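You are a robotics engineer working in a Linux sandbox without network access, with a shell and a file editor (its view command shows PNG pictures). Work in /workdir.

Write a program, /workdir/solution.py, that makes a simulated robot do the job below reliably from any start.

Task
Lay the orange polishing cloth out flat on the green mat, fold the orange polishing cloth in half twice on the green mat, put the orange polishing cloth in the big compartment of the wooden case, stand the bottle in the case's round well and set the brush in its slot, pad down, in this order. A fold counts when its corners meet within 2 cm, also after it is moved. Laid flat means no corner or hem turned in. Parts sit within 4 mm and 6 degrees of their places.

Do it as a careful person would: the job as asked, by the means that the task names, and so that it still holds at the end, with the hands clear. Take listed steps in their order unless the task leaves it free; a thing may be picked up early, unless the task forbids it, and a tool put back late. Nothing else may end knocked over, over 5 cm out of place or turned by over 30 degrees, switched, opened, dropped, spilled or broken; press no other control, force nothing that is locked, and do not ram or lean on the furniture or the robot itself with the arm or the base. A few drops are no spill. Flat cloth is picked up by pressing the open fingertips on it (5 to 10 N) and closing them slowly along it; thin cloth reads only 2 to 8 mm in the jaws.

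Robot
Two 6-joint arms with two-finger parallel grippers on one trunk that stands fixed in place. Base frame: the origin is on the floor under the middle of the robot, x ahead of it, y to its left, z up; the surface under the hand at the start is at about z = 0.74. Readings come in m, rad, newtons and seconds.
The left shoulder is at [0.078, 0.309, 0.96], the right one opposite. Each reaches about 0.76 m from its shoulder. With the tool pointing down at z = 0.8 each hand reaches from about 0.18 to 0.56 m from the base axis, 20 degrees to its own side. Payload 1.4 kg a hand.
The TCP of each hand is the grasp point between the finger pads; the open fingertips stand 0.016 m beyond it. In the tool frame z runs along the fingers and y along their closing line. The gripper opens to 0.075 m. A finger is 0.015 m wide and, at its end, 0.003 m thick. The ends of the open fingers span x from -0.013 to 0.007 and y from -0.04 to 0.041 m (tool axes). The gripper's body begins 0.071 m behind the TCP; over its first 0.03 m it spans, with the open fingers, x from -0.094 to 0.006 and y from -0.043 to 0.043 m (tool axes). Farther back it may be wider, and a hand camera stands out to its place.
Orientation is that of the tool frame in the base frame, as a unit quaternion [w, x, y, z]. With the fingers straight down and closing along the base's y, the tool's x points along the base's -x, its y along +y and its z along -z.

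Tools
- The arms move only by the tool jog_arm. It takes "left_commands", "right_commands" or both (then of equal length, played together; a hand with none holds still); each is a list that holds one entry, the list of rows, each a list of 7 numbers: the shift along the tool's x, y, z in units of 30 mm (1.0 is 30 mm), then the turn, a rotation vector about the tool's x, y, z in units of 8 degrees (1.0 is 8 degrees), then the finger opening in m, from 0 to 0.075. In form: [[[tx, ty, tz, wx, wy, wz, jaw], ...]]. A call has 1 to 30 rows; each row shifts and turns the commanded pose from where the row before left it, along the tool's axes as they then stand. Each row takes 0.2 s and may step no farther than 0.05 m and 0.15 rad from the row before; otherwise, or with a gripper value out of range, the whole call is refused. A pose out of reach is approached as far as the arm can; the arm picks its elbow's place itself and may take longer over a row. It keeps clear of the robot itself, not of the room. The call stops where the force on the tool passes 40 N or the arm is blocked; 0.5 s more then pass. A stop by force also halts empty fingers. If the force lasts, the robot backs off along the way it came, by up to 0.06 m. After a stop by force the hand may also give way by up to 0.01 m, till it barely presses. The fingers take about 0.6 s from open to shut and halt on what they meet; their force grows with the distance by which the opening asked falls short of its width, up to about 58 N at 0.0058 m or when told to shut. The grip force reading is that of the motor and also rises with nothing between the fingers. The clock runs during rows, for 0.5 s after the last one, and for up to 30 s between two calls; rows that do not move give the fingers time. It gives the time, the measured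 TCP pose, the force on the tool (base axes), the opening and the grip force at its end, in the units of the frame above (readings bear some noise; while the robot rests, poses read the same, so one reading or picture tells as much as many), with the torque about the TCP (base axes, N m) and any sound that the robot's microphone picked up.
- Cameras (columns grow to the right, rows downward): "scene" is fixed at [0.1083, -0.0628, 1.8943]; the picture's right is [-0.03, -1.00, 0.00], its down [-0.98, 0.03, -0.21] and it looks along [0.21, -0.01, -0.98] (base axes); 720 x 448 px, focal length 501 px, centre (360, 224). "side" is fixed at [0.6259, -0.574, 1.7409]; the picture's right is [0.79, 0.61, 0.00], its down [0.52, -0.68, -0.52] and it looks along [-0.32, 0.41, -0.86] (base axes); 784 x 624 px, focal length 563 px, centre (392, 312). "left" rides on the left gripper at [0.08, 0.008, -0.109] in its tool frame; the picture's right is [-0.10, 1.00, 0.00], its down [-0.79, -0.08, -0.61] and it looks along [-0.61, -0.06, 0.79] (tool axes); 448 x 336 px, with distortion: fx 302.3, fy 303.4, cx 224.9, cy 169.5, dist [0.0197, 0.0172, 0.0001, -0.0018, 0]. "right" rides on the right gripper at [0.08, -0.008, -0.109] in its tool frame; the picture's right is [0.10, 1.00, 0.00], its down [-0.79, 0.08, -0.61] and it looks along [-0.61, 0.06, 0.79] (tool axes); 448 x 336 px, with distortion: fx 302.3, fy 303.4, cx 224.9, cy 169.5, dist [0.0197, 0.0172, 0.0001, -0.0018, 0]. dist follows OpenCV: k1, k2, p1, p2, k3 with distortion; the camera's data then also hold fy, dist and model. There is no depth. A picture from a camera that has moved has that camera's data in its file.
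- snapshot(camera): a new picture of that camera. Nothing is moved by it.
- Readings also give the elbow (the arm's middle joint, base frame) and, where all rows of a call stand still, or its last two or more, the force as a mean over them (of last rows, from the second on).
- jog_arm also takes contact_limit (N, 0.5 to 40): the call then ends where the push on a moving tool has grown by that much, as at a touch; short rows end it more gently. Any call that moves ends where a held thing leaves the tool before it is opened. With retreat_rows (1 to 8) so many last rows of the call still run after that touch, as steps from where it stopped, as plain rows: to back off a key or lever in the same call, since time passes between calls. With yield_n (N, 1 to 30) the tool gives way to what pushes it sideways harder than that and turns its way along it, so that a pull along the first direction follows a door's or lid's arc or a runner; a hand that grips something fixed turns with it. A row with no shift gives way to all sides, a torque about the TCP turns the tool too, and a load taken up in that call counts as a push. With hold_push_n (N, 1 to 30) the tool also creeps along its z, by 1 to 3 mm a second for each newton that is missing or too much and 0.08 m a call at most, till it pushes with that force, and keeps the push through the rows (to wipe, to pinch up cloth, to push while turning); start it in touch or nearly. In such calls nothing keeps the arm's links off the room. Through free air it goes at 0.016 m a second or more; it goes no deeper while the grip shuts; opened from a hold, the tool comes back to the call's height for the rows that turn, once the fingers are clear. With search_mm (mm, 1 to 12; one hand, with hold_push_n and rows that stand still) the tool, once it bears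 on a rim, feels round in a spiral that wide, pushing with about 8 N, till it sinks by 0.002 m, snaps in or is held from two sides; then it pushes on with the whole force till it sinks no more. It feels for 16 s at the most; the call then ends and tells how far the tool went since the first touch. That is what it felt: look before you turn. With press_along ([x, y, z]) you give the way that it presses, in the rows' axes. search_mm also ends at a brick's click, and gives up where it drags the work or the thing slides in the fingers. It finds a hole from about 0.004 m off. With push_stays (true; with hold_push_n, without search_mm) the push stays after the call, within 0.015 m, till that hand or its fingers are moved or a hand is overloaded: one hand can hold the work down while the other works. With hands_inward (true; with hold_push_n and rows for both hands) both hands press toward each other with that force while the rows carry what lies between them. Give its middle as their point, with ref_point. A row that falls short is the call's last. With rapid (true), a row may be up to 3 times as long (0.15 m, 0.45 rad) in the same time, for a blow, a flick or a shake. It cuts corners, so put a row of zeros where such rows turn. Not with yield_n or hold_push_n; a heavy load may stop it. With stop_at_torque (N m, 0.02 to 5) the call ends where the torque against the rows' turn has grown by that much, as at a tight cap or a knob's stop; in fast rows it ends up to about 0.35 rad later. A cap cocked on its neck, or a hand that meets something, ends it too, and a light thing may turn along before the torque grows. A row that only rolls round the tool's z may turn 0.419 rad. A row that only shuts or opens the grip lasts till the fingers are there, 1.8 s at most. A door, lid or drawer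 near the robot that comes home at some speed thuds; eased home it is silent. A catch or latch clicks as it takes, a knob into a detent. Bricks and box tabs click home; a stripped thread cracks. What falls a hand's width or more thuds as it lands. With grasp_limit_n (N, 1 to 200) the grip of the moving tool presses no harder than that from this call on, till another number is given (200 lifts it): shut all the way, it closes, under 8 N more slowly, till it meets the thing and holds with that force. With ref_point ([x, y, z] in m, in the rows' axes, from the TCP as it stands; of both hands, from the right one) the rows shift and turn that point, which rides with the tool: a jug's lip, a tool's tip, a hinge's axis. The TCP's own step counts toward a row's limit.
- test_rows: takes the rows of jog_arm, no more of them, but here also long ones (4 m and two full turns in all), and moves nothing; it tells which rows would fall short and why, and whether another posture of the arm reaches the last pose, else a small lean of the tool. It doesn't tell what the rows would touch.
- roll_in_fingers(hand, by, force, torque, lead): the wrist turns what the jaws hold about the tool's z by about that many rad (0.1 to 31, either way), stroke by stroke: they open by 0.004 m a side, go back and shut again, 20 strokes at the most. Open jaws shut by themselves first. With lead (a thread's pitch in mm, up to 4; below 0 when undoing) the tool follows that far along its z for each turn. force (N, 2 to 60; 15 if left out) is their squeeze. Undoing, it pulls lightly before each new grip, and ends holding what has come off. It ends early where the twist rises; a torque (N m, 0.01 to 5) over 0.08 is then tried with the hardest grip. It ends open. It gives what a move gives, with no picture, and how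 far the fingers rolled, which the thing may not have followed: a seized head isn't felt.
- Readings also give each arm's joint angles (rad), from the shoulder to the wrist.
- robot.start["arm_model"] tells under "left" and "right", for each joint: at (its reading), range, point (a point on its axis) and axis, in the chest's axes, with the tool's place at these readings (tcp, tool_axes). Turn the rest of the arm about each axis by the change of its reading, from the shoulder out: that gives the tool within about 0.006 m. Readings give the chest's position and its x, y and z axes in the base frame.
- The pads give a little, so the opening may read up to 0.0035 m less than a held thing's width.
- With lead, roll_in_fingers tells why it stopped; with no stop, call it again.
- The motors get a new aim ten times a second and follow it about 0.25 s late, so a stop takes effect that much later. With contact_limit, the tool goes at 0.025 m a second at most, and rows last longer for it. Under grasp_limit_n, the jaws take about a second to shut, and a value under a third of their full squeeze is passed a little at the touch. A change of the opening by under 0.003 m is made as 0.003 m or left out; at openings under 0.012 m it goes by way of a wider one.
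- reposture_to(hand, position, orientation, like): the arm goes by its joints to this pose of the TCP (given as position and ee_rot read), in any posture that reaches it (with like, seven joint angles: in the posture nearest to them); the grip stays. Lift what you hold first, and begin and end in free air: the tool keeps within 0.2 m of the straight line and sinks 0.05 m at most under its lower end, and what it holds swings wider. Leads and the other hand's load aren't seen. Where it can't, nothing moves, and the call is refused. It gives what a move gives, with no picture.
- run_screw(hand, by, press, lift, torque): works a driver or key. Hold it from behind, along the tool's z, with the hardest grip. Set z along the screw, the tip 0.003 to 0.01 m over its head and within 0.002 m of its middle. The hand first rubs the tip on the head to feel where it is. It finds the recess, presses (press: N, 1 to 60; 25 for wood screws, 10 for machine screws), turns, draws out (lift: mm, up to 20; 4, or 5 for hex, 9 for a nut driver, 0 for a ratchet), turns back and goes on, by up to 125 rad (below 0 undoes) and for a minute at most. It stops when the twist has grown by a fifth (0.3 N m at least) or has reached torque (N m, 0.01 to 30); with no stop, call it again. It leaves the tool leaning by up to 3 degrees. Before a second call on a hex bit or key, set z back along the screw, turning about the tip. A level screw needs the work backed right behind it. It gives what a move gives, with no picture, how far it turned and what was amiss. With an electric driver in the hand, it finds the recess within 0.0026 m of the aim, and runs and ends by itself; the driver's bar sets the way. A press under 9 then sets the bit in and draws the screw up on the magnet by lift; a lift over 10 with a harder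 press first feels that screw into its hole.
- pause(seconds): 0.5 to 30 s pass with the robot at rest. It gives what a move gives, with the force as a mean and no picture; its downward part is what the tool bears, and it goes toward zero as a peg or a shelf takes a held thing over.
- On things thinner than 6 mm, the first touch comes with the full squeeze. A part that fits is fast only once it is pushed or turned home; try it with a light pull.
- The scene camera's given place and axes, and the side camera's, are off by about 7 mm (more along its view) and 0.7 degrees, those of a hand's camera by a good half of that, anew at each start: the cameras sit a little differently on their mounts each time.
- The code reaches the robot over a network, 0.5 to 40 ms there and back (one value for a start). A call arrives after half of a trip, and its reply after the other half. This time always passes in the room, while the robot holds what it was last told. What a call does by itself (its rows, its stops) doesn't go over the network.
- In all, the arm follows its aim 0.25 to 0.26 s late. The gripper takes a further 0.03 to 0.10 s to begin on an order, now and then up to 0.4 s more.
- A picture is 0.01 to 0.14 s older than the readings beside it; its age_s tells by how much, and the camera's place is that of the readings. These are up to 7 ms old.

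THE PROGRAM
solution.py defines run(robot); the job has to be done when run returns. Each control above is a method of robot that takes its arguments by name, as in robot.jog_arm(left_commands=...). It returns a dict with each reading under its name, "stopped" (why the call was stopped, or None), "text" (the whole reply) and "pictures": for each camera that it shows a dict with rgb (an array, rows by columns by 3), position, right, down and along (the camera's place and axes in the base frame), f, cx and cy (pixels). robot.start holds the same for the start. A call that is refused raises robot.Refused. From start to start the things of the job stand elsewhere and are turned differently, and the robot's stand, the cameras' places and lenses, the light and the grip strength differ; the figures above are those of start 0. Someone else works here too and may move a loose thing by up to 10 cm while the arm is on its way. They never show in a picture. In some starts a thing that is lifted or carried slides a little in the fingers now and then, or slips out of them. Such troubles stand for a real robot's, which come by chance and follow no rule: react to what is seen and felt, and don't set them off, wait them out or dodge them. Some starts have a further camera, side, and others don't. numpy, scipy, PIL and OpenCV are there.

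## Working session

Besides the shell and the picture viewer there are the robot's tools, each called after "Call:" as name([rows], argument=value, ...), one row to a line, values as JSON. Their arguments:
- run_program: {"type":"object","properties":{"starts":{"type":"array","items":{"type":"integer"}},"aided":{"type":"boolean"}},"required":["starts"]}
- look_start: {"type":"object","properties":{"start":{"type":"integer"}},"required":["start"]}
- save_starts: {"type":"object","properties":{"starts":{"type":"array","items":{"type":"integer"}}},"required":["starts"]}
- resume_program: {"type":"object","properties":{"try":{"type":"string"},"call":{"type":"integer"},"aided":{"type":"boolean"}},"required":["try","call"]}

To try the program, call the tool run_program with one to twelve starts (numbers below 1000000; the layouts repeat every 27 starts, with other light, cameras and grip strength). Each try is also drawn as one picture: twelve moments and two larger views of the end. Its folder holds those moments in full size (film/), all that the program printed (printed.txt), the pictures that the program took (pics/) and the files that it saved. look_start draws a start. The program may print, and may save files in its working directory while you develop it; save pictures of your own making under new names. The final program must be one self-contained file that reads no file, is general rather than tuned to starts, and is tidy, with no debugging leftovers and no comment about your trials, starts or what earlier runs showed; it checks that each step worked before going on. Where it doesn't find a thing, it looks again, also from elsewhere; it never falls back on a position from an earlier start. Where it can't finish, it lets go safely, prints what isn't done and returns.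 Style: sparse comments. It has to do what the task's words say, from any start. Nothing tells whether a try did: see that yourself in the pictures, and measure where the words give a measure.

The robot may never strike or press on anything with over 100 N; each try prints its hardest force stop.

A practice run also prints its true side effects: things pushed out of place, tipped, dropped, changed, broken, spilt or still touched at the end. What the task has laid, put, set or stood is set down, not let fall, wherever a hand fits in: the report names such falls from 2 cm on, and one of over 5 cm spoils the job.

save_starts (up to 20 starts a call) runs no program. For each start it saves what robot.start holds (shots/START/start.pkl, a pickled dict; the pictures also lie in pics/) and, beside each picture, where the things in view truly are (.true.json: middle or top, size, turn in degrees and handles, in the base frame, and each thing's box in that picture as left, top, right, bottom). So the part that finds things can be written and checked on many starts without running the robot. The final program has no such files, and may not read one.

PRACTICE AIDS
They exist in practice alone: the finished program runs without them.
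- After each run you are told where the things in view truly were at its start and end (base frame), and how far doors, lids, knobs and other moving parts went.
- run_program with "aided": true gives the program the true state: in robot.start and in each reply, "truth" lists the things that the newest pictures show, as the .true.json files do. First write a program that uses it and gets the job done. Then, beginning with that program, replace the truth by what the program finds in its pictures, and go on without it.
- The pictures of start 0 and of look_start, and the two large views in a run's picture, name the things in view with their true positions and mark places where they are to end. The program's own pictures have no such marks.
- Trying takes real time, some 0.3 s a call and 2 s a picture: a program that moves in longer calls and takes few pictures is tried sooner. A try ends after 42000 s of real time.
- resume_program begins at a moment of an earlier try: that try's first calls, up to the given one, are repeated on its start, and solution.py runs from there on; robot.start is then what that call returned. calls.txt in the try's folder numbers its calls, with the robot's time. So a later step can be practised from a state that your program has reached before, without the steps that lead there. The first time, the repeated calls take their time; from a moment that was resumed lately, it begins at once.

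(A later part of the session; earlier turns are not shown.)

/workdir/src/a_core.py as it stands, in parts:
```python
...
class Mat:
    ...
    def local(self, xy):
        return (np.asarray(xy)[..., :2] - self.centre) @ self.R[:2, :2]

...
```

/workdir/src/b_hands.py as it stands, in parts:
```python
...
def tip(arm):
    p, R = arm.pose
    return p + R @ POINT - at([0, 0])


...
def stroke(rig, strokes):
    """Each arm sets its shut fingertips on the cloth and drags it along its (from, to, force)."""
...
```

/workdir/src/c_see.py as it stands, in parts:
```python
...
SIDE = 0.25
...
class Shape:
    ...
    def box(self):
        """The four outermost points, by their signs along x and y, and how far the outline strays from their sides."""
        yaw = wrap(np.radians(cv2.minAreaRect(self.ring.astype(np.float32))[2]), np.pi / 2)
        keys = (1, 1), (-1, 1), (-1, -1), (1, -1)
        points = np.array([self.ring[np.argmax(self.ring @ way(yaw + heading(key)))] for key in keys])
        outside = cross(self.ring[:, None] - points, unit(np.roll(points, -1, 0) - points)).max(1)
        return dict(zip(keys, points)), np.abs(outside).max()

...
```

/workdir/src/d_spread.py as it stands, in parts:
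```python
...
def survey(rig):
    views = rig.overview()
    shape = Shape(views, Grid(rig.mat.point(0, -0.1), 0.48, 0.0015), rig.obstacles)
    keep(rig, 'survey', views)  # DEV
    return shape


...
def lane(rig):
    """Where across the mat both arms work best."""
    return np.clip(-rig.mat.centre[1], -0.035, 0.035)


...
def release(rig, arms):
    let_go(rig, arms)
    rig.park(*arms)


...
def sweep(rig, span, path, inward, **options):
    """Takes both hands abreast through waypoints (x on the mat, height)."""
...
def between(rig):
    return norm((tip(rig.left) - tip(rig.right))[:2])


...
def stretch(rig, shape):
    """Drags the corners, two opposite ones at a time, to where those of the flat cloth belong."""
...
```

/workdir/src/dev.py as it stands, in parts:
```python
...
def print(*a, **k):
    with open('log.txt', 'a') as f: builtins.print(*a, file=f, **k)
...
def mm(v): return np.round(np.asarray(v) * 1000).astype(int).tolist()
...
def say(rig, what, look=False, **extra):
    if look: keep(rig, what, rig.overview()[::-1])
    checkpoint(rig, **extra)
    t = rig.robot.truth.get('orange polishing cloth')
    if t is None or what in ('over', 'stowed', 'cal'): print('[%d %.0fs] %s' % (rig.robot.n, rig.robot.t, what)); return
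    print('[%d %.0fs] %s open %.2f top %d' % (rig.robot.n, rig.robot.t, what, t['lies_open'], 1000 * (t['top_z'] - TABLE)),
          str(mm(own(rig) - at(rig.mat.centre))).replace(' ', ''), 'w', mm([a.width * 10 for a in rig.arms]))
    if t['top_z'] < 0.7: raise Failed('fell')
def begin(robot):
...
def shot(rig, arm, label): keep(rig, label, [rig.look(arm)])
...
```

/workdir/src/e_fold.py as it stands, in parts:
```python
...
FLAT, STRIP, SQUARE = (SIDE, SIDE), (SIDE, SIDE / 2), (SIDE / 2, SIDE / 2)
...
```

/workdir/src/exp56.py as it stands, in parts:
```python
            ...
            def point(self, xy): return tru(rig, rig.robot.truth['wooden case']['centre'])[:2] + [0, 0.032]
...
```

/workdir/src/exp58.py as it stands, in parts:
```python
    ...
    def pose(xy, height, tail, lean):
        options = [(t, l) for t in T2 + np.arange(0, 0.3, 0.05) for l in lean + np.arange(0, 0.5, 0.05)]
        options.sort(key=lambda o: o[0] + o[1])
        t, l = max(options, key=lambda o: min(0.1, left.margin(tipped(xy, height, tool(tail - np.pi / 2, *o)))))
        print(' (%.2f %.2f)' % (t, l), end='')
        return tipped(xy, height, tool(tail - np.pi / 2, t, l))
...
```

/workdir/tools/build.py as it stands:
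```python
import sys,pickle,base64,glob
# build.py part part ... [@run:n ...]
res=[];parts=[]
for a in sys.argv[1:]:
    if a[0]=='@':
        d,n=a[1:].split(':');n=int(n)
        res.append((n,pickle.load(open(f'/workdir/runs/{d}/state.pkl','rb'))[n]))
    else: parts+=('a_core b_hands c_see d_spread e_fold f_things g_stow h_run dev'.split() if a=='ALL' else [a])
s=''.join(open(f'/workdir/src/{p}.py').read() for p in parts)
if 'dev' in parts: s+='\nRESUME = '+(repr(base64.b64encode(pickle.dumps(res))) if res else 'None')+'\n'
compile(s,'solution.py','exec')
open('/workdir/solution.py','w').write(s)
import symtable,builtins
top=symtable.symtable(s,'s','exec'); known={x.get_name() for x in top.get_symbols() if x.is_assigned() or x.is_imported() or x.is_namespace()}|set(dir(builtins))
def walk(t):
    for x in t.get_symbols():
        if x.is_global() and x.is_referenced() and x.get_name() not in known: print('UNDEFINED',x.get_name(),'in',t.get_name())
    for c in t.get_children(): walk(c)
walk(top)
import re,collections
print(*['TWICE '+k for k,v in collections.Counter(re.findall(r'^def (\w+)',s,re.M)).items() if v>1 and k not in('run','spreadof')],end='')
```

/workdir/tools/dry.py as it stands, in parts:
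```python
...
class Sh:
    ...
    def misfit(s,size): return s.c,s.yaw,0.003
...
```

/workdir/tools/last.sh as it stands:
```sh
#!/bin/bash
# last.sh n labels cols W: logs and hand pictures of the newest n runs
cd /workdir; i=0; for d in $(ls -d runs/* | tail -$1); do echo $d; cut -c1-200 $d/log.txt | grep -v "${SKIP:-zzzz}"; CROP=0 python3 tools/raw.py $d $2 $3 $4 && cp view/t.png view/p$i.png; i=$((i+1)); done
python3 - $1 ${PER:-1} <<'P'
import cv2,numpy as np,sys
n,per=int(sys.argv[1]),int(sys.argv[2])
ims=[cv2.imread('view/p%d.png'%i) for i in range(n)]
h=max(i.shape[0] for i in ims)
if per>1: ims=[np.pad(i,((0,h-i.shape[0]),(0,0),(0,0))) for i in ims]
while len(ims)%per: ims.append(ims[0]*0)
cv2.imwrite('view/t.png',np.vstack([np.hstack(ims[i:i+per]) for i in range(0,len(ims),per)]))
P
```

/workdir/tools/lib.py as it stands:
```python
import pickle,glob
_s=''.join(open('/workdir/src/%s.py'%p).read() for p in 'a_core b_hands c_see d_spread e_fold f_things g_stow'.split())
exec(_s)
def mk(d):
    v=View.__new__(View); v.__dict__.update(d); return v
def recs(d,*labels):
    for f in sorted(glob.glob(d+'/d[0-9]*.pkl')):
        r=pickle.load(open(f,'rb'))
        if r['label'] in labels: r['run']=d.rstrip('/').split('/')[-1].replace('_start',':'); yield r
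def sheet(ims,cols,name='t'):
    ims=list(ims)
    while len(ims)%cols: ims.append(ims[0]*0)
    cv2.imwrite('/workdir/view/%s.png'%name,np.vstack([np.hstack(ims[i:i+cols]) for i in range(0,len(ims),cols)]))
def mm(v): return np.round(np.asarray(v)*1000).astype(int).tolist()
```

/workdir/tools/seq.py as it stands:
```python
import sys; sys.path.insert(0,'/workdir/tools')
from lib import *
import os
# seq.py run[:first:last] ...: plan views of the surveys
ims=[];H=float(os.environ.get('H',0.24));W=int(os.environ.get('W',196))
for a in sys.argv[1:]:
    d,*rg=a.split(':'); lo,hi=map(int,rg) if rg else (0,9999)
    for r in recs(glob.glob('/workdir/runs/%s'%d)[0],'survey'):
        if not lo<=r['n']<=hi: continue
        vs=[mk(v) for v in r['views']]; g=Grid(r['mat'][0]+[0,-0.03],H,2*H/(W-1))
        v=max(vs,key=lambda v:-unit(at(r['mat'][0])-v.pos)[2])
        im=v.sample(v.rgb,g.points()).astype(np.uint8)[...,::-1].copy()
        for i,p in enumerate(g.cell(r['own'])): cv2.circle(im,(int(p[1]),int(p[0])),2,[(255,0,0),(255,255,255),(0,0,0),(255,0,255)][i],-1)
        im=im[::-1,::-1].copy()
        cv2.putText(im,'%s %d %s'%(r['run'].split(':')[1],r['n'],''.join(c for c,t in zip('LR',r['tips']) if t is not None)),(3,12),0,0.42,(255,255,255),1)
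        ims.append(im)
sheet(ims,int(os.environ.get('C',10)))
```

View /workdir/view/t.png

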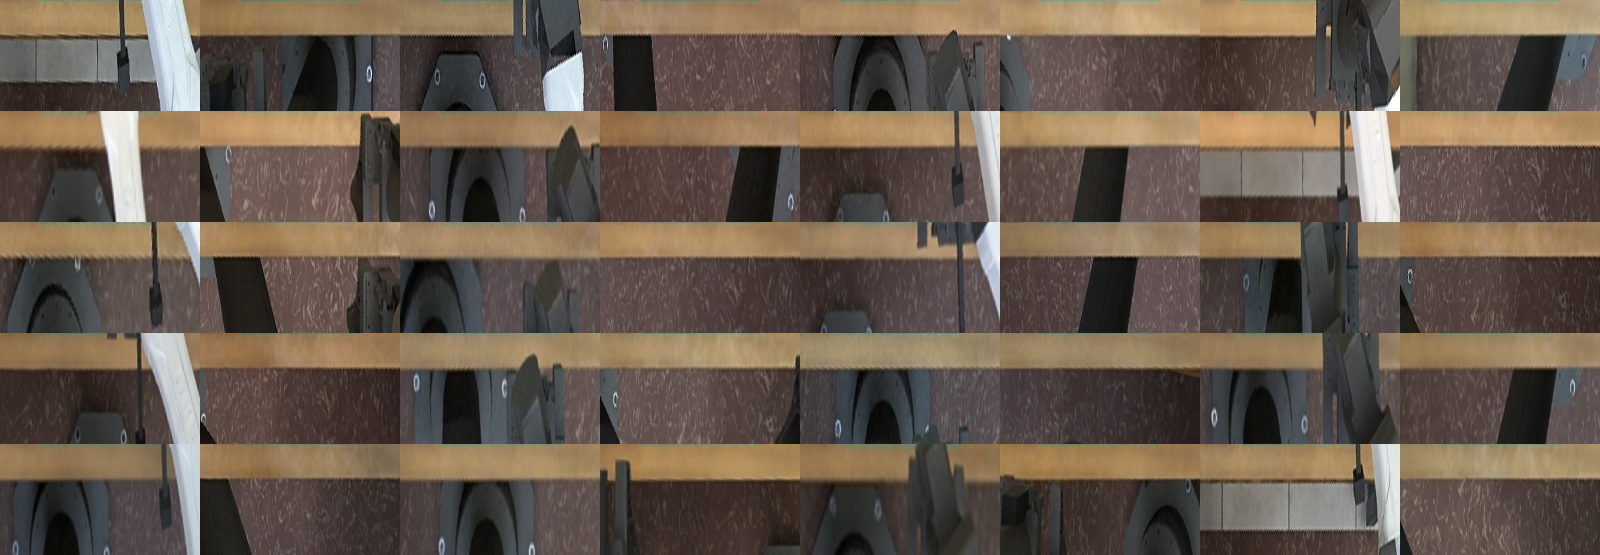

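```bash
cd /workdir && cat > src/exp59.py <<'E'
def lay_over(rig, span):
    edge = -0.185
    sweep(rig, span, [(0.12, 0.225)], np.pi / 4, rest=2)
    say(rig, '  hang %.3f of %.3f' % (between(rig), span))
    sweep(rig, span, [(0.02, 0.165), (-0.12, 0.05), (edge, 0.04), (edge - 0.012, 0.015)], np.pi / 4, speed=0.15)
    shot(rig, 'side' if 'side' in rig.fixed else 'scene', 'g'); say(rig, 'down', ); print('   tips', [mm(rig.mat.local(tip(a))) + [mm(tip(a)[2]), round(float(np.arccos(-a.pose[1][2, 2])), 2)] for a in rig.arms])
    release(rig, rig.arms)
    shape = survey(rig); say(rig, 'over1')
    shot(rig, 'side' if 'side' in rig.fixed else 'scene', 'g')
    corners = shape.box()[0]
    centre = np.array([-0.008, lane(rig)])
    stroke(rig, {arm: (corners[key] - 0.014 * np.array(key), rig.mat.point(*(centre + np.array(key) * (SIDE / 2 - 0.012))), 3.0)
                 for arm in rig.arms for key in [(1, arm.sign)]})
    shape = survey(rig)
    say(rig, 'up misfit %d stray %d' % (mm(shape.misfit(FLAT)[2]), mm(shape.box()[1])))
    shot(rig, 'side' if 'side' in rig.fixed else 'scene', 'g')
    return shape

def main(robot):
    global LIMIT
    LIMIT = 3000
    rig = begin(robot)
    shape = lay_over(rig, min(between(rig) + 0.02, 0.238))
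    shape = stretch(rig, shape)
    shot(rig, 'side' if 'side' in rig.fixed else 'scene', 'g')
E
python3 tools/build.py ALL exp59 @124_start5:79 @124_start5:96 @124_start20:80 @124_start2:80
```

```text
(no output)
```

Call:
resume_program(try="124_start5", call=79, aided=true)

```text
start 5: the program ran to its end; ended at 173 s after 25 calls; force stops 0; side effects: none; picture: runs/125_start5/film.png
truly, at the start (base frame, m): orange polishing cloth middle [0.467, -0.252, 0.757], its own corners [[0.46, -0.149, 0.741], [0.478, -0.227, 0.741], [0.525, -0.346, 0.741], [0.504, -0.221, 0.75]], 23% lying open; green mat top [0.475, 0.045, 0.74], turned -90.0 degrees; big compartment of the wooden case top [0.435, 0.398, 0.75], turned -90.0 degrees; cleaner bottle middle [0.495, 0.646, 0.789], turned -20.0 degrees; record brush middle [0.399, 0.532, 0.76], turned -81.0 degrees; cleaning job tray middle [0.435, 0.41, 0.747], turned -90.0 degrees; wooden case middle [0.435, 0.368, 0.758], turned -90.0 degrees
truly, at the end (base frame, m): orange polishing cloth middle [0.466, 0.014, 0.741], its own corners [[0.34, 0.145, 0.747], [0.349, -0.103, 0.756], [0.592, -0.117, 0.741], [0.59, 0.133, 0.754]], 99% lying open; green mat top [0.475, 0.045, 0.74], turned -90.0 degrees; big compartment of the wooden case top [0.435, 0.398, 0.75], turned -90.0 degrees; cleaner bottle middle [0.495, 0.646, 0.789], turned -20.0 degrees; record brush middle [0.399, 0.532, 0.76], turned -81.0 degrees; cleaning job tray middle [0.435, 0.41, 0.747], turned -90.0 degrees; wooden case middle [0.435, 0.368, 0.758], turned -90.0 degrees; channel one fader middle [0.435, -0.597, 0.789], slid to 0.0 (shut 0.0, open 0.07); channel two fader middle [0.431, -0.628, 0.789],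 slid to 0.008 (shut 0.0, open 0.07); channel three fader middle [0.416, -0.655, 0.789], slid to 0.004 (shut 0.0, open 0.07); channel four fader middle [0.401, -0.681, 0.789], slid to 0.0 (shut 0.0, open 0.07); channel five fader middle [0.397, -0.712, 0.789], slid to 0.008 (shut 0.0, open 0.07); channel six fader middle [0.382, -0.738, 0.789], slid to 0.004 (shut 0.0, open 0.07); effect fader middle [0.367, -0.764, 0.789], slid to 0.0 (shut 0.0, open 0.07); group fader middle [0.354, -0.796, 0.789], slid to 0.0 (shut 0.0, open 0.07); mixer effect mute button middle [0.385, -0.79, 0.787], slid to -0.0 (shut 0.0, open 0.002)
truly, parts that move: channel one fader slides from 0 (shut) to 70 (open) mm: 0 at the start, 0 to 0 on the way, 0 at the end; channel two fader slides from 0 (shut) to 70 (open) mm: 8 at the start, 8 to 8 on the way, 8 at the end; channel three fader slides from 0 (shut) to 70 (open) mm: 4 at the start, 4 to 4 on the way, 4 at the end; channel four fader slides from 0 (shut) to 70 (open) mm: 0 at the start, 0 to 0 on the way, 0 at the end; channel five fader slides from 0 (shut) to 70 (open) mm: 8 at the start, 8 to 8 on the way, 8 at the end; channel six fader slides from 0 (shut) to 70 (open) mm: 4 at the start, 4 to 4 on the way, 4 at the end; effect fader slides from 0 (shut) to 70 (open) mm: 0 at the start, 0 to 0 on the way, 0 at the end; group fader slides from 0 (shut) to 70 (open) mm: 0 at the start, 0 to 0 on the way, 0 at the end
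```

Call:
resume_program(try="124_start20", call=80, aided=true)

```text
start 20: the program ran to its end; ended at 180 s after 25 calls; force stops 0; side effects: none; picture: runs/126_start20/film.png
truly, at the start (base frame, m): orange polishing cloth middle [0.439, -0.395, 0.749], its own corners [[0.407, -0.28, 0.741], [0.433, -0.361, 0.741], [0.535, -0.442, 0.739], [0.401, -0.453, 0.716]], 21% lying open; green mat top [0.425, -0.005, 0.74], turned -90.0 degrees; big compartment of the wooden case top [0.385, 0.348, 0.75], turned -90.0 degrees; cleaner bottle middle [0.468, 0.571, 0.789], turned 158.0 degrees; record brush middle [0.349, 0.482, 0.76], turned -81.0 degrees; cleaning job tray middle [0.385, 0.36, 0.747], turned -90.0 degrees; wooden case middle [0.385, 0.318, 0.758], turned -90.0 degrees
truly, at the end (base frame, m): orange polishing cloth middle [0.416, -0.005, 0.741], its own corners [[0.543, -0.133, 0.742], [0.288, -0.126, 0.741], [0.287, 0.123, 0.744], [0.54, 0.12, 0.741]], 99% lying open; green mat top [0.425, -0.005, 0.74], turned -90.0 degrees; big compartment of the wooden case top [0.385, 0.348, 0.75], turned -90.0 degrees; cleaner bottle middle [0.468, 0.571, 0.789], turned 158.0 degrees; record brush middle [0.349, 0.482, 0.76], turned -81.0 degrees; cleaning job tray middle [0.385, 0.36, 0.747], turned -90.0 degrees; wooden case middle [0.385, 0.318, 0.758], turned -90.0 degrees; channel one fader middle [0.385, -0.647, 0.789], slid to 0.0 (shut 0.0, open 0.07); channel two fader middle [0.381, -0.678, 0.789], slid to 0.008 (shut 0.0, open 0.07); channel three fader middle [0.366, -0.705, 0.789], slid to 0.004 (shut 0.0, open 0.07); channel four fader middle [0.351, -0.731, 0.789], slid to 0.0 (shut 0.0, open 0.07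); channel five fader middle [0.347, -0.762, 0.789], slid to 0.008 (shut 0.0, open 0.07)
truly, parts that move: channel one fader slides from 0 (shut) to 70 (open) mm: 0 at the start, 0 to 0 on the way, 0 at the end; channel two fader slides from 0 (shut) to 70 (open) mm: 8 at the start, 8 to 8 on the way, 8 at the end; channel three fader slides from 0 (shut) to 70 (open) mm: 4 at the start, 4 to 4 on the way, 4 at the end; channel four fader slides from 0 (shut) to 70 (open) mm: 0 at the start, 0 to 0 on the way, 0 at the end; channel five fader slides from 0 (shut) to 70 (open) mm: 8 at the start, 8 to 8 on the way, 8 at the end
```

Call:
resume_program(try="124_start5", call=96, aided=true)

```text
start 5: the program ran to its end; ended at 194 s after 18 calls; force stops 0; side effects: none; picture: runs/127_start5/film.png
truly, at the start (base frame, m): orange polishing cloth middle [0.467, -0.252, 0.757], its own corners [[0.46, -0.149, 0.741], [0.478, -0.227, 0.741], [0.525, -0.346, 0.741], [0.504, -0.221, 0.75]], 23% lying open; green mat top [0.475, 0.045, 0.74], turned -90.0 degrees; big compartment of the wooden case top [0.435, 0.398, 0.75], turned -90.0 degrees; cleaner bottle middle [0.495, 0.646, 0.789], turned -20.0 degrees; record brush middle [0.399, 0.532, 0.76], turned -81.0 degrees; cleaning job tray middle [0.435, 0.41, 0.747], turned -90.0 degrees; wooden case middle [0.435, 0.368, 0.758], turned -90.0 degrees
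truly, at the end (base frame, m): orange polishing cloth middle [0.464, 0.006, 0.741], its own corners [[0.592, 0.138, 0.741], [0.588, -0.113, 0.741], [0.339, -0.123, 0.741], [0.336, 0.125, 0.741]], 98% lying open; green mat top [0.475, 0.045, 0.74], turned -90.0 degrees; big compartment of the wooden case top [0.435, 0.398, 0.75], turned -90.0 degrees; cleaner bottle middle [0.495, 0.646, 0.789], turned -20.0 degrees; record brush middle [0.399, 0.532, 0.76], turned -81.0 degrees; cleaning job tray middle [0.435, 0.41, 0.747], turned -90.0 degrees; wooden case middle [0.435, 0.368, 0.758], turned -90.0 degrees; channel one fader middle [0.435, -0.597, 0.789], slid to 0.0 (shut 0.0, open 0.07); channel two fader middle [0.431, -0.628, 0.789], slid to 0.008 (shut 0.0, open 0.07); channel three fader middle [0.416, -0.655, 0.789], slid to 0.004 (shut 0.0, open 0.07); channel four fader middle [0.401, -0.681, 0.789], slid to 0.0 (shut 0.0, open 0.07); channel five fader middle [0.397, -0.712, 0.789], slid to 0.008 (shut 0.0, open 0.07); channel six fader middle [0.382, -0.738, 0.789], slid to 0.004 (shut 0.0, open 0.07); effect fader middle [0.367, -0.764, 0.789], slid to 0.0 (shut 0.0, open 0.07); group fader middle [0.354, -0.796, 0.789], slid to 0.0 (shut 0.0, open 0.07); mixer effect mute button middle [0.385, -0.79, 0.787], slid to -0.0 (shut 0.0, open 0.002)
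truly, parts that move: channel one fader slides from 0 (shut) to 70 (open) mm: 0 at the start, 0 to 0 on the way, 0 at the end; channel two fader slides from 0 (shut) to 70 (open) mm: 8 at the start, 8 to 8 on the way, 8 at the end; channel three fader slides from 0 (shut) to 70 (open) mm: 4 at the start, 4 to 4 on the way, 4 at the end; channel four fader slides from 0 (shut) to 70 (open) mm: 0 at the start, 0 to 0 on the way, 0 at the end; channel five fader slides from 0 (shut) to 70 (open) mm: 8 at the start, 8 to 8 on the way, 8 at the end; channel six fader slides from 0 (shut) to 70 (open) mm: 4 at the start, 4 to 4 on the way, 4 at the end; effect fader slides from 0 (shut) to 70 (open) mm: 0 at the start, 0 to 0 on the way, 0 at the end; group fader slides from 0 (shut) to 70 (open) mm: 0 at the start, 0 to 0 on the way, 0 at the end
```

```bash
cd /workdir && cat tools/raw.py; sed -i 's/CROP=0 python3/CROP=${CROP:-0} python3/' tools/last.sh; tools/last.sh 3 g 4 440
```

```text
import sys,glob,pickle,os,numpy as np,cv2
# raw.py run labels(comma) cols W [first last] : hand pictures, cropped round the fingers
d,labs,cols,W=sys.argv[1],sys.argv[2].split(','),int(sys.argv[3]),int(sys.argv[4])
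ims=[]
for f in sorted(glob.glob(d+'/d0*.pkl')+glob.glob(d+'/d1*.pkl')):
    r=pickle.load(open(f,'rb'))
    if r['label'] in labs:
        im=r['views'][0]['rgb']
        if os.environ.get('CROP','1')=='1' and im.shape[0]==336: im=im[40:250,105:345]
        if im.shape[0]>336:
            import sys; sys.path.insert(0,'/workdir/tools')
            from drawshape import mkview
            u=mkview(r['views'][0]).project(np.array(r['truth']['orange polishing cloth']['centre'])[None])[0].astype(int)
            im=np.pad(im,((100,100),(100,100),(0,0)))[u[1]+100-70:u[1]+100+70,u[0]+100-80:u[0]+100+80] if os.environ.get('CROP','1')=='1' else np.pad(im,((100,100),(100,100),(0,0)))[u[1]+100-75:u[1]+100+75,u[0]:u[0]+200]
        im=cv2.resize(im,(W,int(W*im.shape[0]/im.shape[1])),interpolation=cv2.INTER_CUBIC)[...,::-1].copy()
        cv2.putText(im,'%s %d'%(r['label'],r['n']),(3,12),0,0.4,(255,255,255),1)
        ims.append(im)
if len(sys.argv)>5: ims=ims[int(sys.argv[5]):int(sys.argv[6])]
while len(ims)%cols: ims.append(np.zeros_like(ims[0]))
cv2.imwrite('/workdir/view/t.png',np.vstack([np.hstack(ims[i:i+cols]) for i in range(0,len(ims),cols)]))
runs/125_start5
[80 136s]   hang 0.206 of 0.212 open 0.16 top 246 [[96,81,246],[96,-140,211],[82,-200,69],[133,9,28]] w [23, 21]
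[82 140s] down open 0.80 top 42 [[-209,82,42],[-217,-141,3],[-34,-216,1],[6,25,13]] w [23, 21]
   tips [[-196, 69, 16, 0.26], [-195, -137, 17, 0.41]]
[87 146s] over1 open 0.73 top 14 [[-200,83,-48],[-204,-151,-76],[-35,-216,1],[3,26,14]] w [253, 251]
[95 161s] up misfit 11 stray 12 open 0.98 top 16 [[-134,106,8],[-123,-136,16],[116,-158,1],[115,89,14]] w [0, 0]
[96 161s]   stretch misfit 11 moves 23 open 0.98 top 16 [[-134,106,8],[-123,-136,16],[116,-158,1],[115,89,14]] w [0, 0]
[103 172s]   stretch misfit 6 moves 13 open 0.99 top 16 [[-135,100,7],[-126,-148,16],[117,-162,1],[115,88,14]] w [0, 0]
runs/126_start20
[81 144s]   hang 0.212 of 0.219 open 0.17 top 244 [[108,-158,56],[114,-85,194],[94,120,244],[108,69,23]] w [22, 22]
   ! stopped 82 stopped in row 26 (left hand): the arm was blocked (arm near the other arm); the commanded pose is now the measured one
[83 150s] down open 0.76 top 67 [[-25,-172,5],[-185,-80,15],[-189,105,67],[17,70,1]] w [22, 22]
   tips [[-181, 105, 38, 0.33], [-177, -105, 43, 0.49]]
[88 156s] over1 open 0.76 top 9 [[-34,-172,5],[-180,-99,-73],[-200,126,-42],[14,70,1]] w [254, 251]
[96 169s] up misfit 11 stray 13 open 0.98 top 15 [[122,-125,2],[-132,-115,1],[-140,126,4],[113,125,1]] w [0, 0]
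[97 169s]   stretch misfit 10 moves 15 open 0.98 top 15 [[122,-125,2],[-132,-115,1],[-140,126,4],[113,125,1]] w [0, 0]
[104 180s]   stretch misfit 6 moves 8 open 0.99 top 12 [[118,-128,2],[-137,-121,1],[-138,128,4],[115,125,1]] w [0, 0]
runs/127_start5
[97 170s]   hang 0.235 of 0.238 open 0.19 top 236 [[164,104,27],[149,-138,34],[118,-165,216],[119,90,205]] w [23, 21]
[99 174s] down open 0.81 top 29 [[-1,114,1],[5,-137,1],[-192,-163,13],[-192,91,-1]] w [23, 21]
   tips [[-196, 82, 15, 0.41], [-194, -149, 18, 0.41]]
[104 180s] over1 open 0.75 top 10 [[-2,113,1],[-2,-139,1],[-187,-154,-58],[-187,89,-63]] w [253, 251]
[112 194s] up misfit 5 stray 6 open 0.98 top 7 [[117,93,1],[113,-158,1],[-136,-168,1],[-139,80,1]] w [0, 0]
[113 194s]   stretch misfit 5 moves 14 open 0.98 top 7 [[117,93,1],[113,-158,1],[-136,-168,1],[-139,80,1]] w [0, 0]
```

View /workdir/view/t.png

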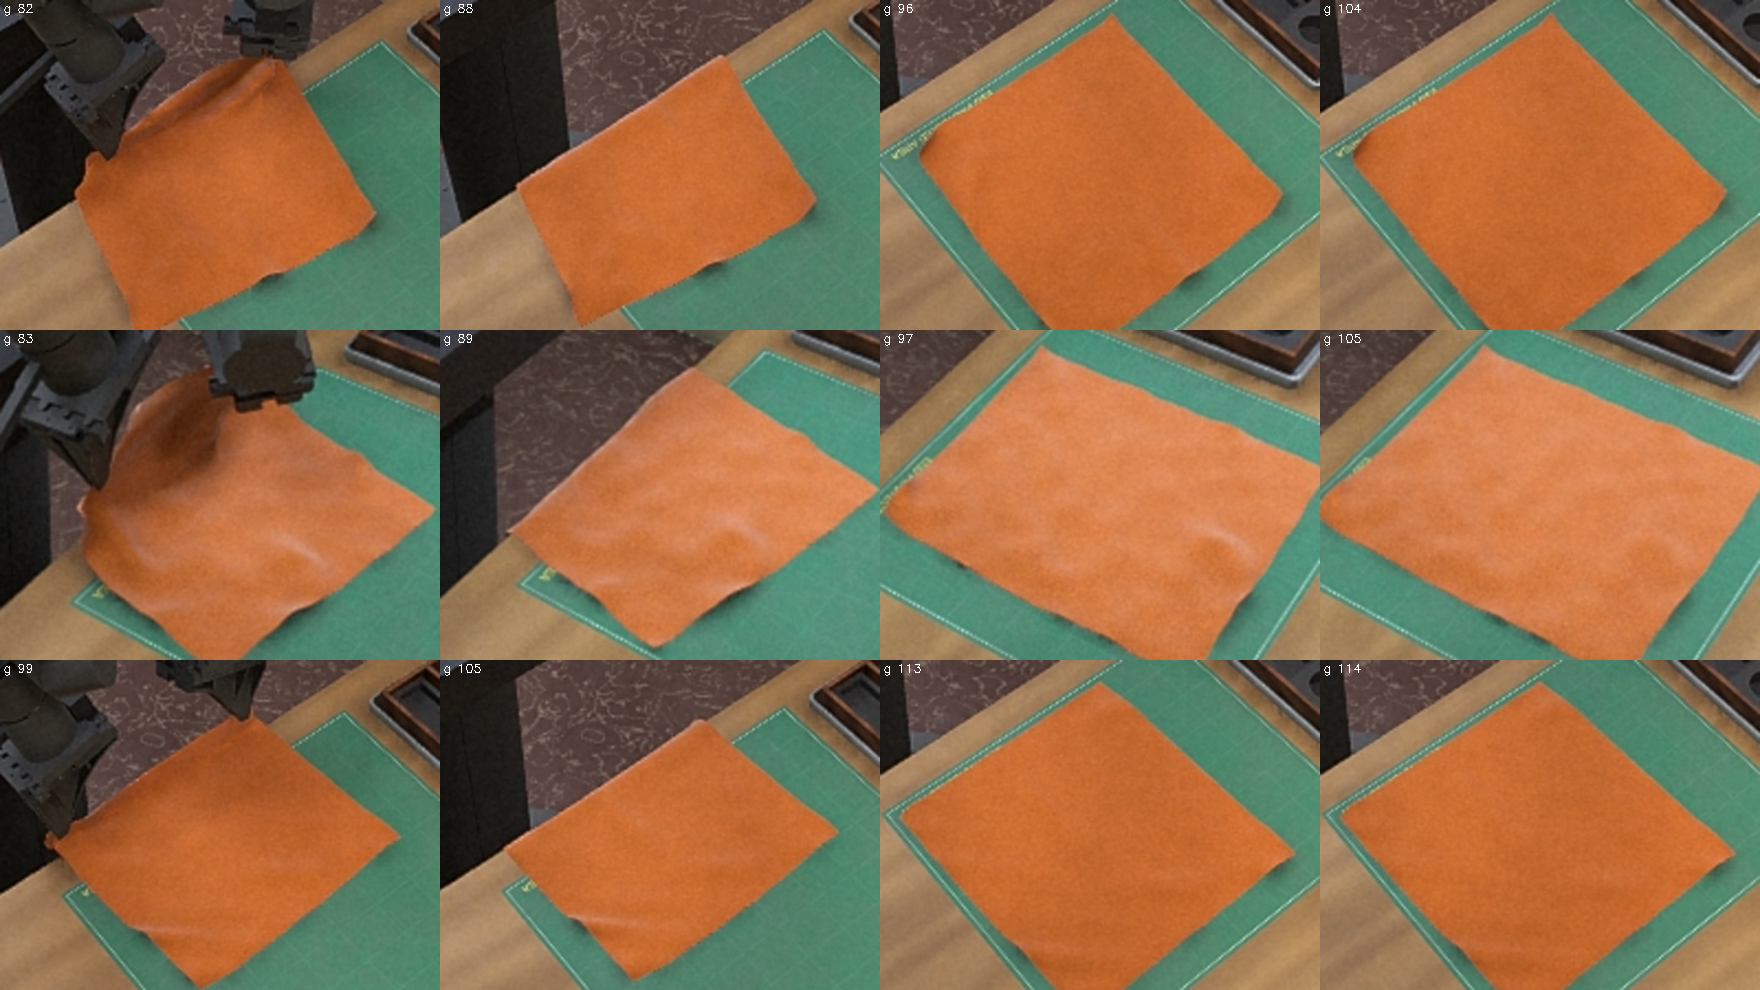

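```bash
cd /workdir && grep -n "def inspect" -A22 src/*.py | cut -d- -f3- | head -30; sed -n 3,22p runs/124_start1/log.txt | cut -c1-170; sed -n 3,24p runs/124_start9/log.txt | cut -c1-190; grep -h "trail" runs/124_*/log.txt | awk '{printf "%s%s ", substr($4,1,1), $6}'
```

```text
src/g_stow.py:5:def inspect(rig, arm, point, height=0.15):
    """A picture from the hand, taken as steeply over the point as the arm can."""
    for tilt in np.arange(-0.1, 1.0, 0.05):
        R = tool(arm.bearing(point), tilt)
        sight, p = R @ unit([-0.42, 0, 1]), point - R @ arm.lens
        pose = p + sight * (TABLE + height - (p + R @ POINT)[2]) / sight[2], R
        if arm.margin(pose) > 0.1 and clear(rig, pose):
            break
    rig.swing({arm: pose})
    return rig.look(arm)


def vantages(rig):
    """Ever new sets of pictures: from the fixed cameras, then from the hand at several places."""
    for spot in (None, None, (0, 0.3), (0, 0.5), (0.15, 0.55), (0.15, 0.3), None):
        if spot is None:
            rig.park()
            yield rig.overview() + [rig.look(rig.left)]
        else:
            yield [inspect(rig, rig.left, at(rig.mat.point(*spot)), 0.22)]


def locate_case(rig):
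   take right [73, -305] c2 miss 3 body -3.1 tilt 0.40 gap 42 w 23
[57 84s] trail right far 0.288 open 0.35 top 38 [[-18,98,1],[-47,-24,0],[39,-218,29],[-44,-46,1]] w [250, 23]
   no tool left [-24, 90]
[66 102s] trail right far 0.292 open 0.36 top 38 [[-49,97,1],[-34,-40,0],[40,-221,30],[-29,-60,1]] w [250, 23]
   take left [-48, 100] c0 miss 2 body -0.2 tilt 0.45 gap 40 w 20
[74 121s]   hang 0.286 of 0.282 open 0.21 top 237 [[-167,204,229],[-150,23,60],[-159,-145,224],[-167,28,69]] w [20, 23]
[80 129s] folded open 0.48 top 31 [[71,197,24],[-72,25,6],[83,-149,12],[-75,30,6]] w [20, 250]
   corners [([-76, 31], 213, 2.4, 1.0, 'T'), ([80, 181], 7, 15.6, 0.98, ''), ([13, 124], 85, 24.8, -0.23, '')]
   take right [-75, 32] c3 miss 1 body -0.8 tilt 0.20 gap 46 w 31
   take right [-83, 35] c3 miss 4 body -0.8 tilt 0.25 gap 46 w 31
   take right [-80, 48] c1 miss 4 body -0.8 tilt 0.20 gap 46 w 0
[111 183s] trail left far 0.246 open 0.26 top 68 [[56,353,65],[-69,159,20],[3,148,1],[-69,163,27]] w [20, 250]
   ! 114 right hand out of reach, approached as far as the arm can: row 5 (row 5: joint 6 at its end (1 is at the shoulder); short by 0.002 m and 0.122 rad)
   take right [-11, 111] c2 miss 39 body -3.1 tilt 0.00 gap 40 w 402
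   take right [-12, 109] c2 miss 41 body -3.1 tilt 0.00 gap 50 w 27
[124 212s]   hang 0.210 of 0.217 open 0.20 top 253 [[-166,166,230],[-197,-59,225],[-178,-133,114],[-189,-40,210]] w [20, 27]
[130 221s] folded open 0.31 top 39 [[70,148,4],[58,-72,21],[-20,-136,9],[58,-39,8]] w [250, 27]
   corners [([88, -127], 55, 21.6, 0.96, ''), ([8, -129], 95, 25.1, 0.82, ''), ([-15, -133], 117, 47.2, 0.97, 'T')]
[136 227s] free area 0.29 stray 31 open 0.32 top 28 [[70,141,4],[45,-78,8],[-23,-136,6],[57,-40,3]] w [250, 246]
   take right [101, -124] c1 miss 72 body -3.1 tilt 0.45 gap 42 w 27
   take right [-123, -245] c3 miss 2 body 0.0 tilt 0.00 gap 42 w 14
[58 86s] trail right far 0.240 open 0.40 top 63 [[17,-59,1],[-107,-1,1],[22,5,1],[42,-212,1]] w [249, 14]
   ! 61 left hand out of reach, approached as far as the arm can: row 4 (row 4: the arm would meet the other arm; short by 0.015 m and 0.052 rad)
   take left [-128, -8] c1 miss 21 body 0.0 tilt 0.50 gap 40 w 400
   ! 66 left hand out of reach, approached as far as the arm can: row 3 (row 3: the arm would meet the other arm; short by 0.009 m and 0.017 rad)
   take left [-126, -8] c1 miss 20 body 0.0 tilt 0.55 gap 50 w 499
   ! 71 left hand out of reach, approached as far as the arm can: row 2 (row 2: the arm would meet the other arm; short by 0.003 m and 0.0 rad)
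   take left [-128, -8] c1 miss 21 body 0.0 tilt 0.55 gap 60 w 600
[80 117s] trail right far 0.260 open 0.46 top 45 [[8,-23,1],[-140,4,1],[31,-7,1],[46,-214,1]] w [249, 14]
   ! 83 left hand out of reach, approached as far as the arm can: row 2 (row 2: the arm would meet the other arm; short by 0.023 m and 0.0 rad)
   take left [-149, -11] c1 miss 17 body 0.0 tilt 0.45 gap 40 w 400
   ! 88 left hand out of reach, approached as far as the arm can: row 3 (row 3: the arm would meet the other arm; short by 0.007 m and 0.07 rad)
   take left [-154, -1] c1 miss 15 body 0.0 tilt 0.40 gap 50 w 499
   take left [-148, -4] c1 miss 11 body 0.0 tilt 0.50 gap 60 w 78
[98 147s]   hang 0.231 of 0.231 open 0.19 top 246 [[-171,34,65],[-143,176,203],[-155,58,87],[-157,-96,184]] w [78, 14]
[104 156s] folded open 0.34 top 39 [[-46,20,1],[112,170,1],[-15,66,1],[101,-107,1]] w [78, 244]
   corners [([112, -99], 248, 12.6, 1.0, ''), ([87, -112], 260, 17.4, 0.81, ''), ([-45, 21], 181, 29.8, 0.99, 'T')]
   take right [-40, 33] c0 miss 13 body -0.8 tilt 0.65 gap 46 w 20
   clean False 148
[112 176s]   hang 0.160 of 0.160 open 0.18 top 245 [[-173,-71,219],[-162,140,198],[-132,154,72],[-114,-59,39]] w [78, 20]
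   ! 113 left hand out of reach, approached as far as the arm can: row 12 (row 12: the arm is stretched; short by 0.005 m and 0.052 rad)
[120 188s] free area 0.61 stray 8 open 0.60 top 41 [[65,-82,1],[100,144,2],[14,197,7],[-67,-37,1]] w [249, 252]
r0.288 r0.292 l0.246 r0.216 r0.212 r0.213 r0.215 r0.215 r0.215 r0.215 r0.215 l0.294 r0.232 r0.222 r0.185 r0.206 r0.245 r0.202 l0.212 r0.264 l0.309 r0.256 r0.291 r0.220 r0.243 r0.292 r0.264 l0.276 r0.288 r0.298 r0.258 l0.300 r0.288 r0.150 r0.184 l0.192 r0.250 l0.299 r0.304 r0.298 r0.230 l0.190 r0.234 r0.210 r0.218 r0.275 r0.257 r0.260 r0.286 l0.301 r0.236 r0.295 r0.260 r0.243 r0.253 r0.270 r0.238 r0.289 r0.240 r0.260 r0.270 
```

```bash
cd /workdir && H=0.27 W=190 C=10 python3 tools/seq.py 124_start2:0:100 124_start16:0:100 124_start12:0:95 124_start21:0:135 124_start20:0:90 124_start20:165:330
```

```text
(no output)
```

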